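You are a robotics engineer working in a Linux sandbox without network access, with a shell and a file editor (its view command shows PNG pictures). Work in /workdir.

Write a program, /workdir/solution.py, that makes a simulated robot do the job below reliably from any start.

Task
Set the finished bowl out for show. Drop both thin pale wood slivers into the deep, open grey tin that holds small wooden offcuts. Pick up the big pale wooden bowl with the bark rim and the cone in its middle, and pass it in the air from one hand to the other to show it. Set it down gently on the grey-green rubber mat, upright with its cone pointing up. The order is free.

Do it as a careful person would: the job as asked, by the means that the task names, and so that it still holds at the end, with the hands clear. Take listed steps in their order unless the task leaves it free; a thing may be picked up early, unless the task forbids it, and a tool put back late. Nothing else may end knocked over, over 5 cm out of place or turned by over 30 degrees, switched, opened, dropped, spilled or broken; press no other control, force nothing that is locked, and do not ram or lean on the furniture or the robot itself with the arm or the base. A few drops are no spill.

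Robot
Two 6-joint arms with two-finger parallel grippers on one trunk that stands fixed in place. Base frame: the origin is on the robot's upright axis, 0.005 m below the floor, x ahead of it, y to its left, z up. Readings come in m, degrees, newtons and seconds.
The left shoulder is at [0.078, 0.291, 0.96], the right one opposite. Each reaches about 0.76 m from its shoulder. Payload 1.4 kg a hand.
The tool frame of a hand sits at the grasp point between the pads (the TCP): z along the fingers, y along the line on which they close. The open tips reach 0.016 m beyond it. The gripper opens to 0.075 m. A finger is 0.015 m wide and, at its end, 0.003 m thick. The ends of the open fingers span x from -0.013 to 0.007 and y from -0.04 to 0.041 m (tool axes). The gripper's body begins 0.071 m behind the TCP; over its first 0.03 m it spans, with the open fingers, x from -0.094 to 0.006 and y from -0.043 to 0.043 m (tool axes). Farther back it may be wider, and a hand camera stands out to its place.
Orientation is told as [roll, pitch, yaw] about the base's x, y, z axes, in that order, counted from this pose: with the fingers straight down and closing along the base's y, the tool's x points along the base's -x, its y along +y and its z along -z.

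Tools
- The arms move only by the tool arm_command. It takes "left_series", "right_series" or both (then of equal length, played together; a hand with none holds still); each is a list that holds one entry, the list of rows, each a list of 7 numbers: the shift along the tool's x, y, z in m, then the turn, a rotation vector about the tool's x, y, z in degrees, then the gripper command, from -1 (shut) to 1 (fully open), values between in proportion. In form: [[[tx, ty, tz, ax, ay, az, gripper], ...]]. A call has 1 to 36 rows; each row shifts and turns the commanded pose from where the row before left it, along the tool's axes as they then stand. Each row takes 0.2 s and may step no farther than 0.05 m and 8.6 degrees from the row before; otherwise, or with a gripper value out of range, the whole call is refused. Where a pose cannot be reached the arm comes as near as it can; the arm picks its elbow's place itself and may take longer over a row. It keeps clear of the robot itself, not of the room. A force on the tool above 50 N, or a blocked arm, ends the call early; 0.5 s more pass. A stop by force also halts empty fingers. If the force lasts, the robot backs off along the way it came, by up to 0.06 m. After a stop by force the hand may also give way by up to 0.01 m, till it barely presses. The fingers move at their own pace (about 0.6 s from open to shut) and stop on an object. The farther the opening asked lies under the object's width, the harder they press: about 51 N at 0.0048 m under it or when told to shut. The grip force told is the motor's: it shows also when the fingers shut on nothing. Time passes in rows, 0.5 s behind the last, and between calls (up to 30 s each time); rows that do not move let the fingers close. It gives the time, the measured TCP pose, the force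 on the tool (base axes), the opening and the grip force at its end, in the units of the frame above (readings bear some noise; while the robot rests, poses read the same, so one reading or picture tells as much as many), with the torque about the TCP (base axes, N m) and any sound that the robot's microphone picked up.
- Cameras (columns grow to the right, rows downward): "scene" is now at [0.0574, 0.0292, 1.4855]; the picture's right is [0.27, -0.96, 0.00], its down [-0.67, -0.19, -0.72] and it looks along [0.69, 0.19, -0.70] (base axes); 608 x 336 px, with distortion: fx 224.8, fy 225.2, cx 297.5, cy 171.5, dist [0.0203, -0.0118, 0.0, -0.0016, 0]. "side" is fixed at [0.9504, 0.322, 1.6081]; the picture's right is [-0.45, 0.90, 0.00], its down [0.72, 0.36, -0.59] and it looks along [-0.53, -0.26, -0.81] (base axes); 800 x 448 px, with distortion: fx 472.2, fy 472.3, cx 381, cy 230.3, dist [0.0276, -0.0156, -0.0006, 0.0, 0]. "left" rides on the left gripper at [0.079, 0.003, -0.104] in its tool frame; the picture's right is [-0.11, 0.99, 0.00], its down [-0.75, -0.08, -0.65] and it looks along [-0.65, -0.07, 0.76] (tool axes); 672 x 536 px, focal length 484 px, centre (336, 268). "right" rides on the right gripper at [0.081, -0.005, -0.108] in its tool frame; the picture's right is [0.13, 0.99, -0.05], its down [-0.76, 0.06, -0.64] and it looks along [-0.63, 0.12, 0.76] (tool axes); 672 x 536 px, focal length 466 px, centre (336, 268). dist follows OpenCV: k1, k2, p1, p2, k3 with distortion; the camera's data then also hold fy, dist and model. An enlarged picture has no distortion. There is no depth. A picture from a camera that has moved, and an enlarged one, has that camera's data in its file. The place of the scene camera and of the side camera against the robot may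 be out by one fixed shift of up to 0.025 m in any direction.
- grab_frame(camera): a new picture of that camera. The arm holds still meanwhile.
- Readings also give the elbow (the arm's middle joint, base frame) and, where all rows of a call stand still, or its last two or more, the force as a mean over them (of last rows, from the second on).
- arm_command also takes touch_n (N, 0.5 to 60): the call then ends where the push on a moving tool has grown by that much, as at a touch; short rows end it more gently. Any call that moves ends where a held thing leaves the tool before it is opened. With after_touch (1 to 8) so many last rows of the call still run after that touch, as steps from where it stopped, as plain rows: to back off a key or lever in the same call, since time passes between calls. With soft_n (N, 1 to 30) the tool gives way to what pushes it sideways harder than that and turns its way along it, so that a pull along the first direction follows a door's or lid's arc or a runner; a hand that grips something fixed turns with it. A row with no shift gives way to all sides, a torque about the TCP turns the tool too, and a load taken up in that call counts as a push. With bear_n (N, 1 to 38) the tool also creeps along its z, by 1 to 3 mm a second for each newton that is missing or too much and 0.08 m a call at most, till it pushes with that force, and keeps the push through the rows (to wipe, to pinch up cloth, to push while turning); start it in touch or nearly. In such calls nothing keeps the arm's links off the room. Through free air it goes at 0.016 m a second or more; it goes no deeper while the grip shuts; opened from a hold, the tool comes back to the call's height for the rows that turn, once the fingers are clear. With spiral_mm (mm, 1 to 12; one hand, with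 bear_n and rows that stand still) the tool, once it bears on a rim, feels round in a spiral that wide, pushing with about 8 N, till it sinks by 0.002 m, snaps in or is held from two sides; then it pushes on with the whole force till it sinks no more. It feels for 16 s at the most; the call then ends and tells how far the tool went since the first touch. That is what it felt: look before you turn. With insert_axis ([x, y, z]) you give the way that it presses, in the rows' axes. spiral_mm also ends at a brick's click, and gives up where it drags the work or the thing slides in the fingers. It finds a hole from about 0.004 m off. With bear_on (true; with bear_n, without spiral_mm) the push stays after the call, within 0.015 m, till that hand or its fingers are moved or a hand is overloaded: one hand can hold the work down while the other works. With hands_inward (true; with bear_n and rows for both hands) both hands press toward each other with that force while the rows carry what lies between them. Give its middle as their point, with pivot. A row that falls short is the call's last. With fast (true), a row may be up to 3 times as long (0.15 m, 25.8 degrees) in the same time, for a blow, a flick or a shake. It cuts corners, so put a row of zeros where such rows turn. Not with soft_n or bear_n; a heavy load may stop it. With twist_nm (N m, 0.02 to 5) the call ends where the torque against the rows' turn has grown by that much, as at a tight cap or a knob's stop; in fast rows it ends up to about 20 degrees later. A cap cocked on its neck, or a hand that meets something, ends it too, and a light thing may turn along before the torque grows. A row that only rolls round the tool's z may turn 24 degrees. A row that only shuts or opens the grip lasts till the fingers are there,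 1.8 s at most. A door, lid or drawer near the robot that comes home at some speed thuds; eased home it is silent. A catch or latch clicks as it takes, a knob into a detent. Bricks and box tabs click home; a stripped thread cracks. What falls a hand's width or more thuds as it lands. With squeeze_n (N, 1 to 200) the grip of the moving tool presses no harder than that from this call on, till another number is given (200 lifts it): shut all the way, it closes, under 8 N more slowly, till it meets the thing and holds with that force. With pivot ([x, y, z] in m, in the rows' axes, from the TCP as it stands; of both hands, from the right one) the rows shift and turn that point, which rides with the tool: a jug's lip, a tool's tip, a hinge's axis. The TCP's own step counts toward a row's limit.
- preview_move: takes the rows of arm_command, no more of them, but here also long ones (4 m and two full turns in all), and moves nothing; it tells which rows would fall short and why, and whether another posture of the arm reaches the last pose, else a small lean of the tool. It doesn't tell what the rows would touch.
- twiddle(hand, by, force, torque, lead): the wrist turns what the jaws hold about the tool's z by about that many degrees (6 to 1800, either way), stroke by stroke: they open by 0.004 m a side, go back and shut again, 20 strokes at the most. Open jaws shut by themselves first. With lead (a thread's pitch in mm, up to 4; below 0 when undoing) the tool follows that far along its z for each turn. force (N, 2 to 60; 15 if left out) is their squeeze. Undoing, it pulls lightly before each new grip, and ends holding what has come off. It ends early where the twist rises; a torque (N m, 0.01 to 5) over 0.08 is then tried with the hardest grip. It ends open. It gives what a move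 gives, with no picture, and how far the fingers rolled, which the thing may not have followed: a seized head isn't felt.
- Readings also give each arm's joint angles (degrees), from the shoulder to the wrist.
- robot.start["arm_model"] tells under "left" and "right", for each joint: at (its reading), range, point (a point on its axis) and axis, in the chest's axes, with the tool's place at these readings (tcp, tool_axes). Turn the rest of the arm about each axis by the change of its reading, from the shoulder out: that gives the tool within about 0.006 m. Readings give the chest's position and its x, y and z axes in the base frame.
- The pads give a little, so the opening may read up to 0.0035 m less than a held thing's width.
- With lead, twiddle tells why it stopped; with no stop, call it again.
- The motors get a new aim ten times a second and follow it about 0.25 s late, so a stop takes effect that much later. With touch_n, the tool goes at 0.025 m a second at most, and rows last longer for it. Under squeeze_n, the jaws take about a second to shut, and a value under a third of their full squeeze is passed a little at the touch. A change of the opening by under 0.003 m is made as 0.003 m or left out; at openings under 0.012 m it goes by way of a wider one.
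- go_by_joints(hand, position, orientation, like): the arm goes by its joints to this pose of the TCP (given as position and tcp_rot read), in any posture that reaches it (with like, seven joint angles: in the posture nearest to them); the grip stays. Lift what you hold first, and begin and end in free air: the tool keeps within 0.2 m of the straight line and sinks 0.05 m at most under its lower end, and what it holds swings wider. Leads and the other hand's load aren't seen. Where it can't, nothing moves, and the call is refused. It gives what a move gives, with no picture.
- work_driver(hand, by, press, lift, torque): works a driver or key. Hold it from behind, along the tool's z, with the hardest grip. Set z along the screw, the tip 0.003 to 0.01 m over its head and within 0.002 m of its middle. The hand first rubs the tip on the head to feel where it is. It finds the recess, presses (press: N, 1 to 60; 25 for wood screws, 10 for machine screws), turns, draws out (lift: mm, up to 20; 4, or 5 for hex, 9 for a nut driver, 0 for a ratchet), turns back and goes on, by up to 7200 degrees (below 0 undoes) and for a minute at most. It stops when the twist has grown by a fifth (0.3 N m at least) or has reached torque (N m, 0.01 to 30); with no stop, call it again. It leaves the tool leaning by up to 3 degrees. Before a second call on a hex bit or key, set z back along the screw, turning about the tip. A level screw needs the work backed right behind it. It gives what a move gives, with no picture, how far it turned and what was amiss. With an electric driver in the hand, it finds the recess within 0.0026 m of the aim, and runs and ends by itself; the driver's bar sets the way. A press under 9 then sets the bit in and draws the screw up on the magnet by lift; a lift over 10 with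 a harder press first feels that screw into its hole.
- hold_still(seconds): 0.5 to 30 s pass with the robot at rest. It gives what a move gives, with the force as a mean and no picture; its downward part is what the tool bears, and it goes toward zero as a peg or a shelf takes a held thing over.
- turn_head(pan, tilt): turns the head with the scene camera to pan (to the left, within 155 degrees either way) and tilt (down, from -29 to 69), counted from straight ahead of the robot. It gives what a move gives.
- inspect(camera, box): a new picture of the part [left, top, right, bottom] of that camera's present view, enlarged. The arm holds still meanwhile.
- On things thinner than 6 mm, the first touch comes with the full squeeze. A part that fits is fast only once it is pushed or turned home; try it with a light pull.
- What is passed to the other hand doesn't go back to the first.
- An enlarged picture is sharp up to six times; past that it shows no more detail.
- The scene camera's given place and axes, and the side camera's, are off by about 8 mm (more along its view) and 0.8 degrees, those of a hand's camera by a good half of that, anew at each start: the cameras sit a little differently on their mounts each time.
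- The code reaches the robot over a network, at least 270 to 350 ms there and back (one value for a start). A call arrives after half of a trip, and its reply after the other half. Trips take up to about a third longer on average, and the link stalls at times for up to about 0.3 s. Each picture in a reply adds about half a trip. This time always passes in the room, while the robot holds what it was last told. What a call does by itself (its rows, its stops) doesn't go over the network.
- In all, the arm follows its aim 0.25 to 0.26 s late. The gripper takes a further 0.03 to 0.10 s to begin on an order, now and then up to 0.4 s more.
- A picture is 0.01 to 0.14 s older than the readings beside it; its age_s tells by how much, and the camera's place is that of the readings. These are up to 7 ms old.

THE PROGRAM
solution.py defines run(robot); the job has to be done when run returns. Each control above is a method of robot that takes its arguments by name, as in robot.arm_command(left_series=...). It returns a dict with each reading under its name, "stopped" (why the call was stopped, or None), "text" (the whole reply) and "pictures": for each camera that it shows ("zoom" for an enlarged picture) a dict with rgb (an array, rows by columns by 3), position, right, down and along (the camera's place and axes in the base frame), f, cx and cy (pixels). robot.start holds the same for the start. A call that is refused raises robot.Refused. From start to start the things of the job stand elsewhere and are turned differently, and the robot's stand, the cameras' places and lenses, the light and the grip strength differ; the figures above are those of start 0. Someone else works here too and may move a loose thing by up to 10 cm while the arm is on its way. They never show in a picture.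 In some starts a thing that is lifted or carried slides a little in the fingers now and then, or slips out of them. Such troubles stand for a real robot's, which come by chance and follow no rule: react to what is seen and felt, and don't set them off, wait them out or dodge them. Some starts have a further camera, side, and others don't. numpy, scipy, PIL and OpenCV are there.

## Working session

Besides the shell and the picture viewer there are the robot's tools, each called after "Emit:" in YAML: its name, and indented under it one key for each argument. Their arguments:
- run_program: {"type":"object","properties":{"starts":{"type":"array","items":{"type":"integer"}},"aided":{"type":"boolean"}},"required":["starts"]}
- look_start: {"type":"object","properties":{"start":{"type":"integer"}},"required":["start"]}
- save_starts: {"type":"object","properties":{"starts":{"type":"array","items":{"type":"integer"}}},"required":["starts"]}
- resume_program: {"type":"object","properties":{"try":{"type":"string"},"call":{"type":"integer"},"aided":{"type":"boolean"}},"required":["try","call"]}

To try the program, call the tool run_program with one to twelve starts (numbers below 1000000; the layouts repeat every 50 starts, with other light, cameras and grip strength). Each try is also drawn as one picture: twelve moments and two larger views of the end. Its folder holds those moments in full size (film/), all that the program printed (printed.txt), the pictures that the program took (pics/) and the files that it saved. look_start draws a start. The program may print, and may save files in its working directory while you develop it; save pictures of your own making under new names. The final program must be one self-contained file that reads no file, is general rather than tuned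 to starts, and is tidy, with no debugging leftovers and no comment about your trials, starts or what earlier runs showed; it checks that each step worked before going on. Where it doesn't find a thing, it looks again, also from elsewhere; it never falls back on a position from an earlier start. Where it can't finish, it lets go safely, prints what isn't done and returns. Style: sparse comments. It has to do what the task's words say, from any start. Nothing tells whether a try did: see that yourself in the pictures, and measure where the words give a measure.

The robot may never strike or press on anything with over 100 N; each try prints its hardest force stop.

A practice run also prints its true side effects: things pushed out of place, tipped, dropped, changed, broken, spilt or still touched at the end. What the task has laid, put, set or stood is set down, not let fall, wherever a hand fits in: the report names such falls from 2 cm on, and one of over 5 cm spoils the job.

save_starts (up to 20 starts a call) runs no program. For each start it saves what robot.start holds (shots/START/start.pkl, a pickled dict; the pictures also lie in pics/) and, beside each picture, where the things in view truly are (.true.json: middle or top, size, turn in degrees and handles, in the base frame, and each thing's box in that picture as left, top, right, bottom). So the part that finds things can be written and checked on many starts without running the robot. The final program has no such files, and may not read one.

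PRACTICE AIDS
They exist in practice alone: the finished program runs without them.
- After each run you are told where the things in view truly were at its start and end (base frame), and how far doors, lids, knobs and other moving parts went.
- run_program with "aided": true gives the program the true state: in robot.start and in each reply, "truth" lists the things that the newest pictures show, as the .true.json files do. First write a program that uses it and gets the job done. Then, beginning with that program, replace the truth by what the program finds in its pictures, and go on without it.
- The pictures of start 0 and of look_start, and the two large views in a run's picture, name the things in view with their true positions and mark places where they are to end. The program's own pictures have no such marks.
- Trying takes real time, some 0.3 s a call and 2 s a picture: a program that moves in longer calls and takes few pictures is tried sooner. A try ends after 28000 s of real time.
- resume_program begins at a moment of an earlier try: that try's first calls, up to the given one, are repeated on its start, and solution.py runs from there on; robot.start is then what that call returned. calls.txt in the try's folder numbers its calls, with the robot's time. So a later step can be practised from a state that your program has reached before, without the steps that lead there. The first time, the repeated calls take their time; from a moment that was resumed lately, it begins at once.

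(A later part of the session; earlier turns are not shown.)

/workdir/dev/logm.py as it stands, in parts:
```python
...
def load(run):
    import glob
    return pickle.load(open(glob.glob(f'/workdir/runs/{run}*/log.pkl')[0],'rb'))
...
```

View /tmp/pass_034.png

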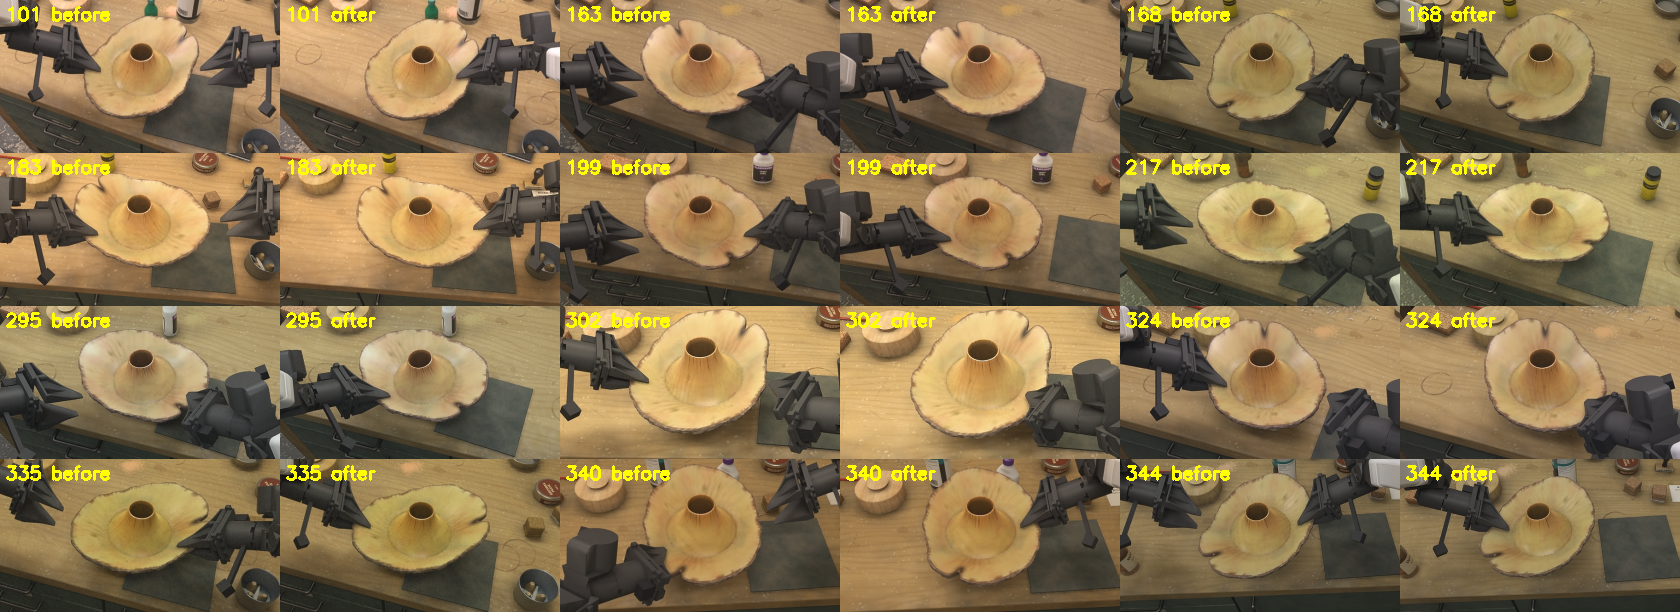

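View /tmp/pass_035.png

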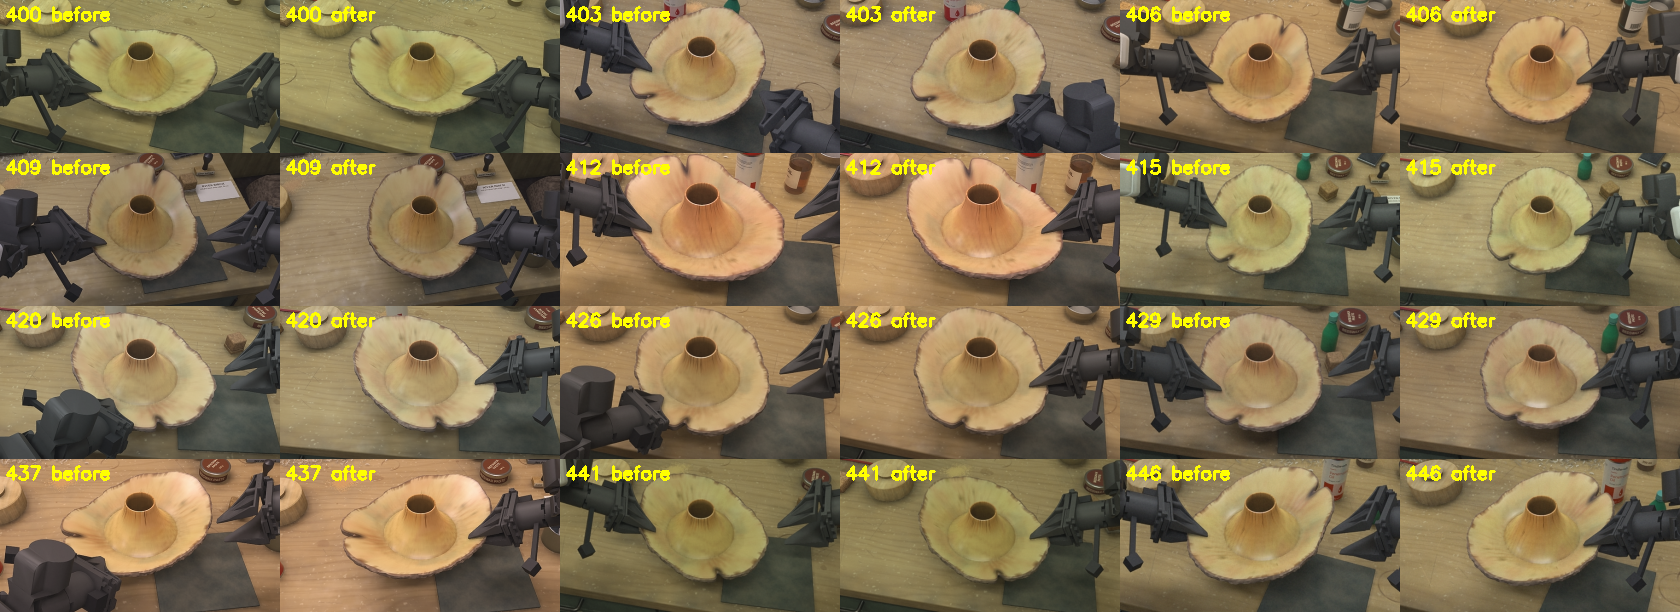

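```bash
cd /workdir/runs; cat > /tmp/h.py <<'E'
import glob,json,cv2,numpy as np
from scipy import ndimage
END={199:(.438,-.113,.805,.748),217:(.478,.099,.797,.741),163:(.451,.045,.82,.763),295:(.48,.114,.801,.744),168:(.447,.146,.826,.769),183:(.435,-.062,.844,.785),101:(.45,.052,.802,.746),302:(.505,-.204,.942,.877),324:(.521,.001,.827,.77),335:(.519,.055,.823,.766),340:(.474,-.228,.903,.84),344:(.471,-.154,.815,.757),400:(.521,.007,.825,.767),403:(.476,.071,.89,.827),406:(.526,-.021,.815,.758),409:(.495,-.21,.84,.782),412:(.522,-.057,.93,.865),415:(.428,-.11,.832,.774),420:(.455,-.181,.931,.866),426:(.499,-.095,.928,.863),429:(.568,-.103,.846,.787),437:(.5,-.125,.905,.842),441:(.529,-.076,.839,.78),446:(.461,.082,.899,.836)}
def mouth(f):
    im=cv2.GaussianBlur(cv2.imread(f)[...,1:].astype(np.float32).mean(2),(0,0),.8); c=json.load(open(f[:-3]+'json'))
    h,w=im.shape; ref=np.percentile(im[h//4:h*2//3,w*2//5:w*3//5],75)
    lab,n=ndimage.label(ndimage.binary_opening(im<.62*ref,iterations=2)); best=None
    for k in range(1,n+1):
        yx=np.argwhere(lab==k)
        if len(yx)<250: continue
        m=yx.mean(0); e=np.linalg.eigvalsh(np.cov(yx.T)); fill=len(yx)/(4*np.pi*np.sqrt(e.prod()))
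        d=np.hypot(m[0]-.35*h,m[1]-w/2)
        if fill>.97 and (best is None or d<best[0]): best=d,m,2*np.sqrt(e[1])
    _,m,r=best
    ray=np.array(c['along'])+np.array(c['right'])*(m[1]-c['cx'])/c['f']+np.array(c['down'])*(m[0]-c['cy'])/c['f']
    return np.array(c['position']),ray,r/c['f']
for d in sorted(glob.glob('03[45]_*')):
    s=int(d[9:]); x,y,z,top=END[s]; f=sorted(glob.glob(d+'/pics/*.png'))
    i=max(k for k,v in enumerate(f) if v.endswith(('_left.png','_right.png')))
    j=min(k for k,v in enumerate(f) if k>i and v.endswith('scene.png'))
    try:
        p,ray,a=mouth(f[j+2]); zt=2*z-top; R=a*(zt-p[2])/ray[2]
        print(s,*['%.3f'%(p[2]+ray[2]*R/a-zt) for p,ray,a in (mouth(f[i-1]),mouth(f[i+1]))],end=' | ')
    except Exception as e: print(s,'not measured',e,end=' | ')
E
python /tmp/h.py; echo; cd /workdir; grep -n "open(\|truth\|pickle\|imwrite\|sleep" solution.py; grep -c "#" solution.py; python -m pyflakes solution.py 2>&1 | head
```

```text
101 0.055 0.046 | 163 0.045 0.042 | 168 0.064 0.061 | 183 0.059 0.049 | 199 0.045 0.038 | 217 0.065 0.061 | 295 0.059 0.062 | 302 0.065 0.063 | 324 0.060 0.057 | 335 0.056 0.054 | 340 0.051 0.047 | 344 0.062 0.064 | 400 0.063 0.066 | 403 0.062 0.057 | 406 0.061 0.056 | 409 0.067 0.065 | 412 0.058 0.055 | 415 0.063 0.060 | 420 0.041 0.039 | 426 0.063 0.061 | 429 0.064 0.061 | 437 0.057 0.056 | 441 0.053 0.048 | 446 0.072 0.069 | 
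9
python3.13: No module named pyflakes
```

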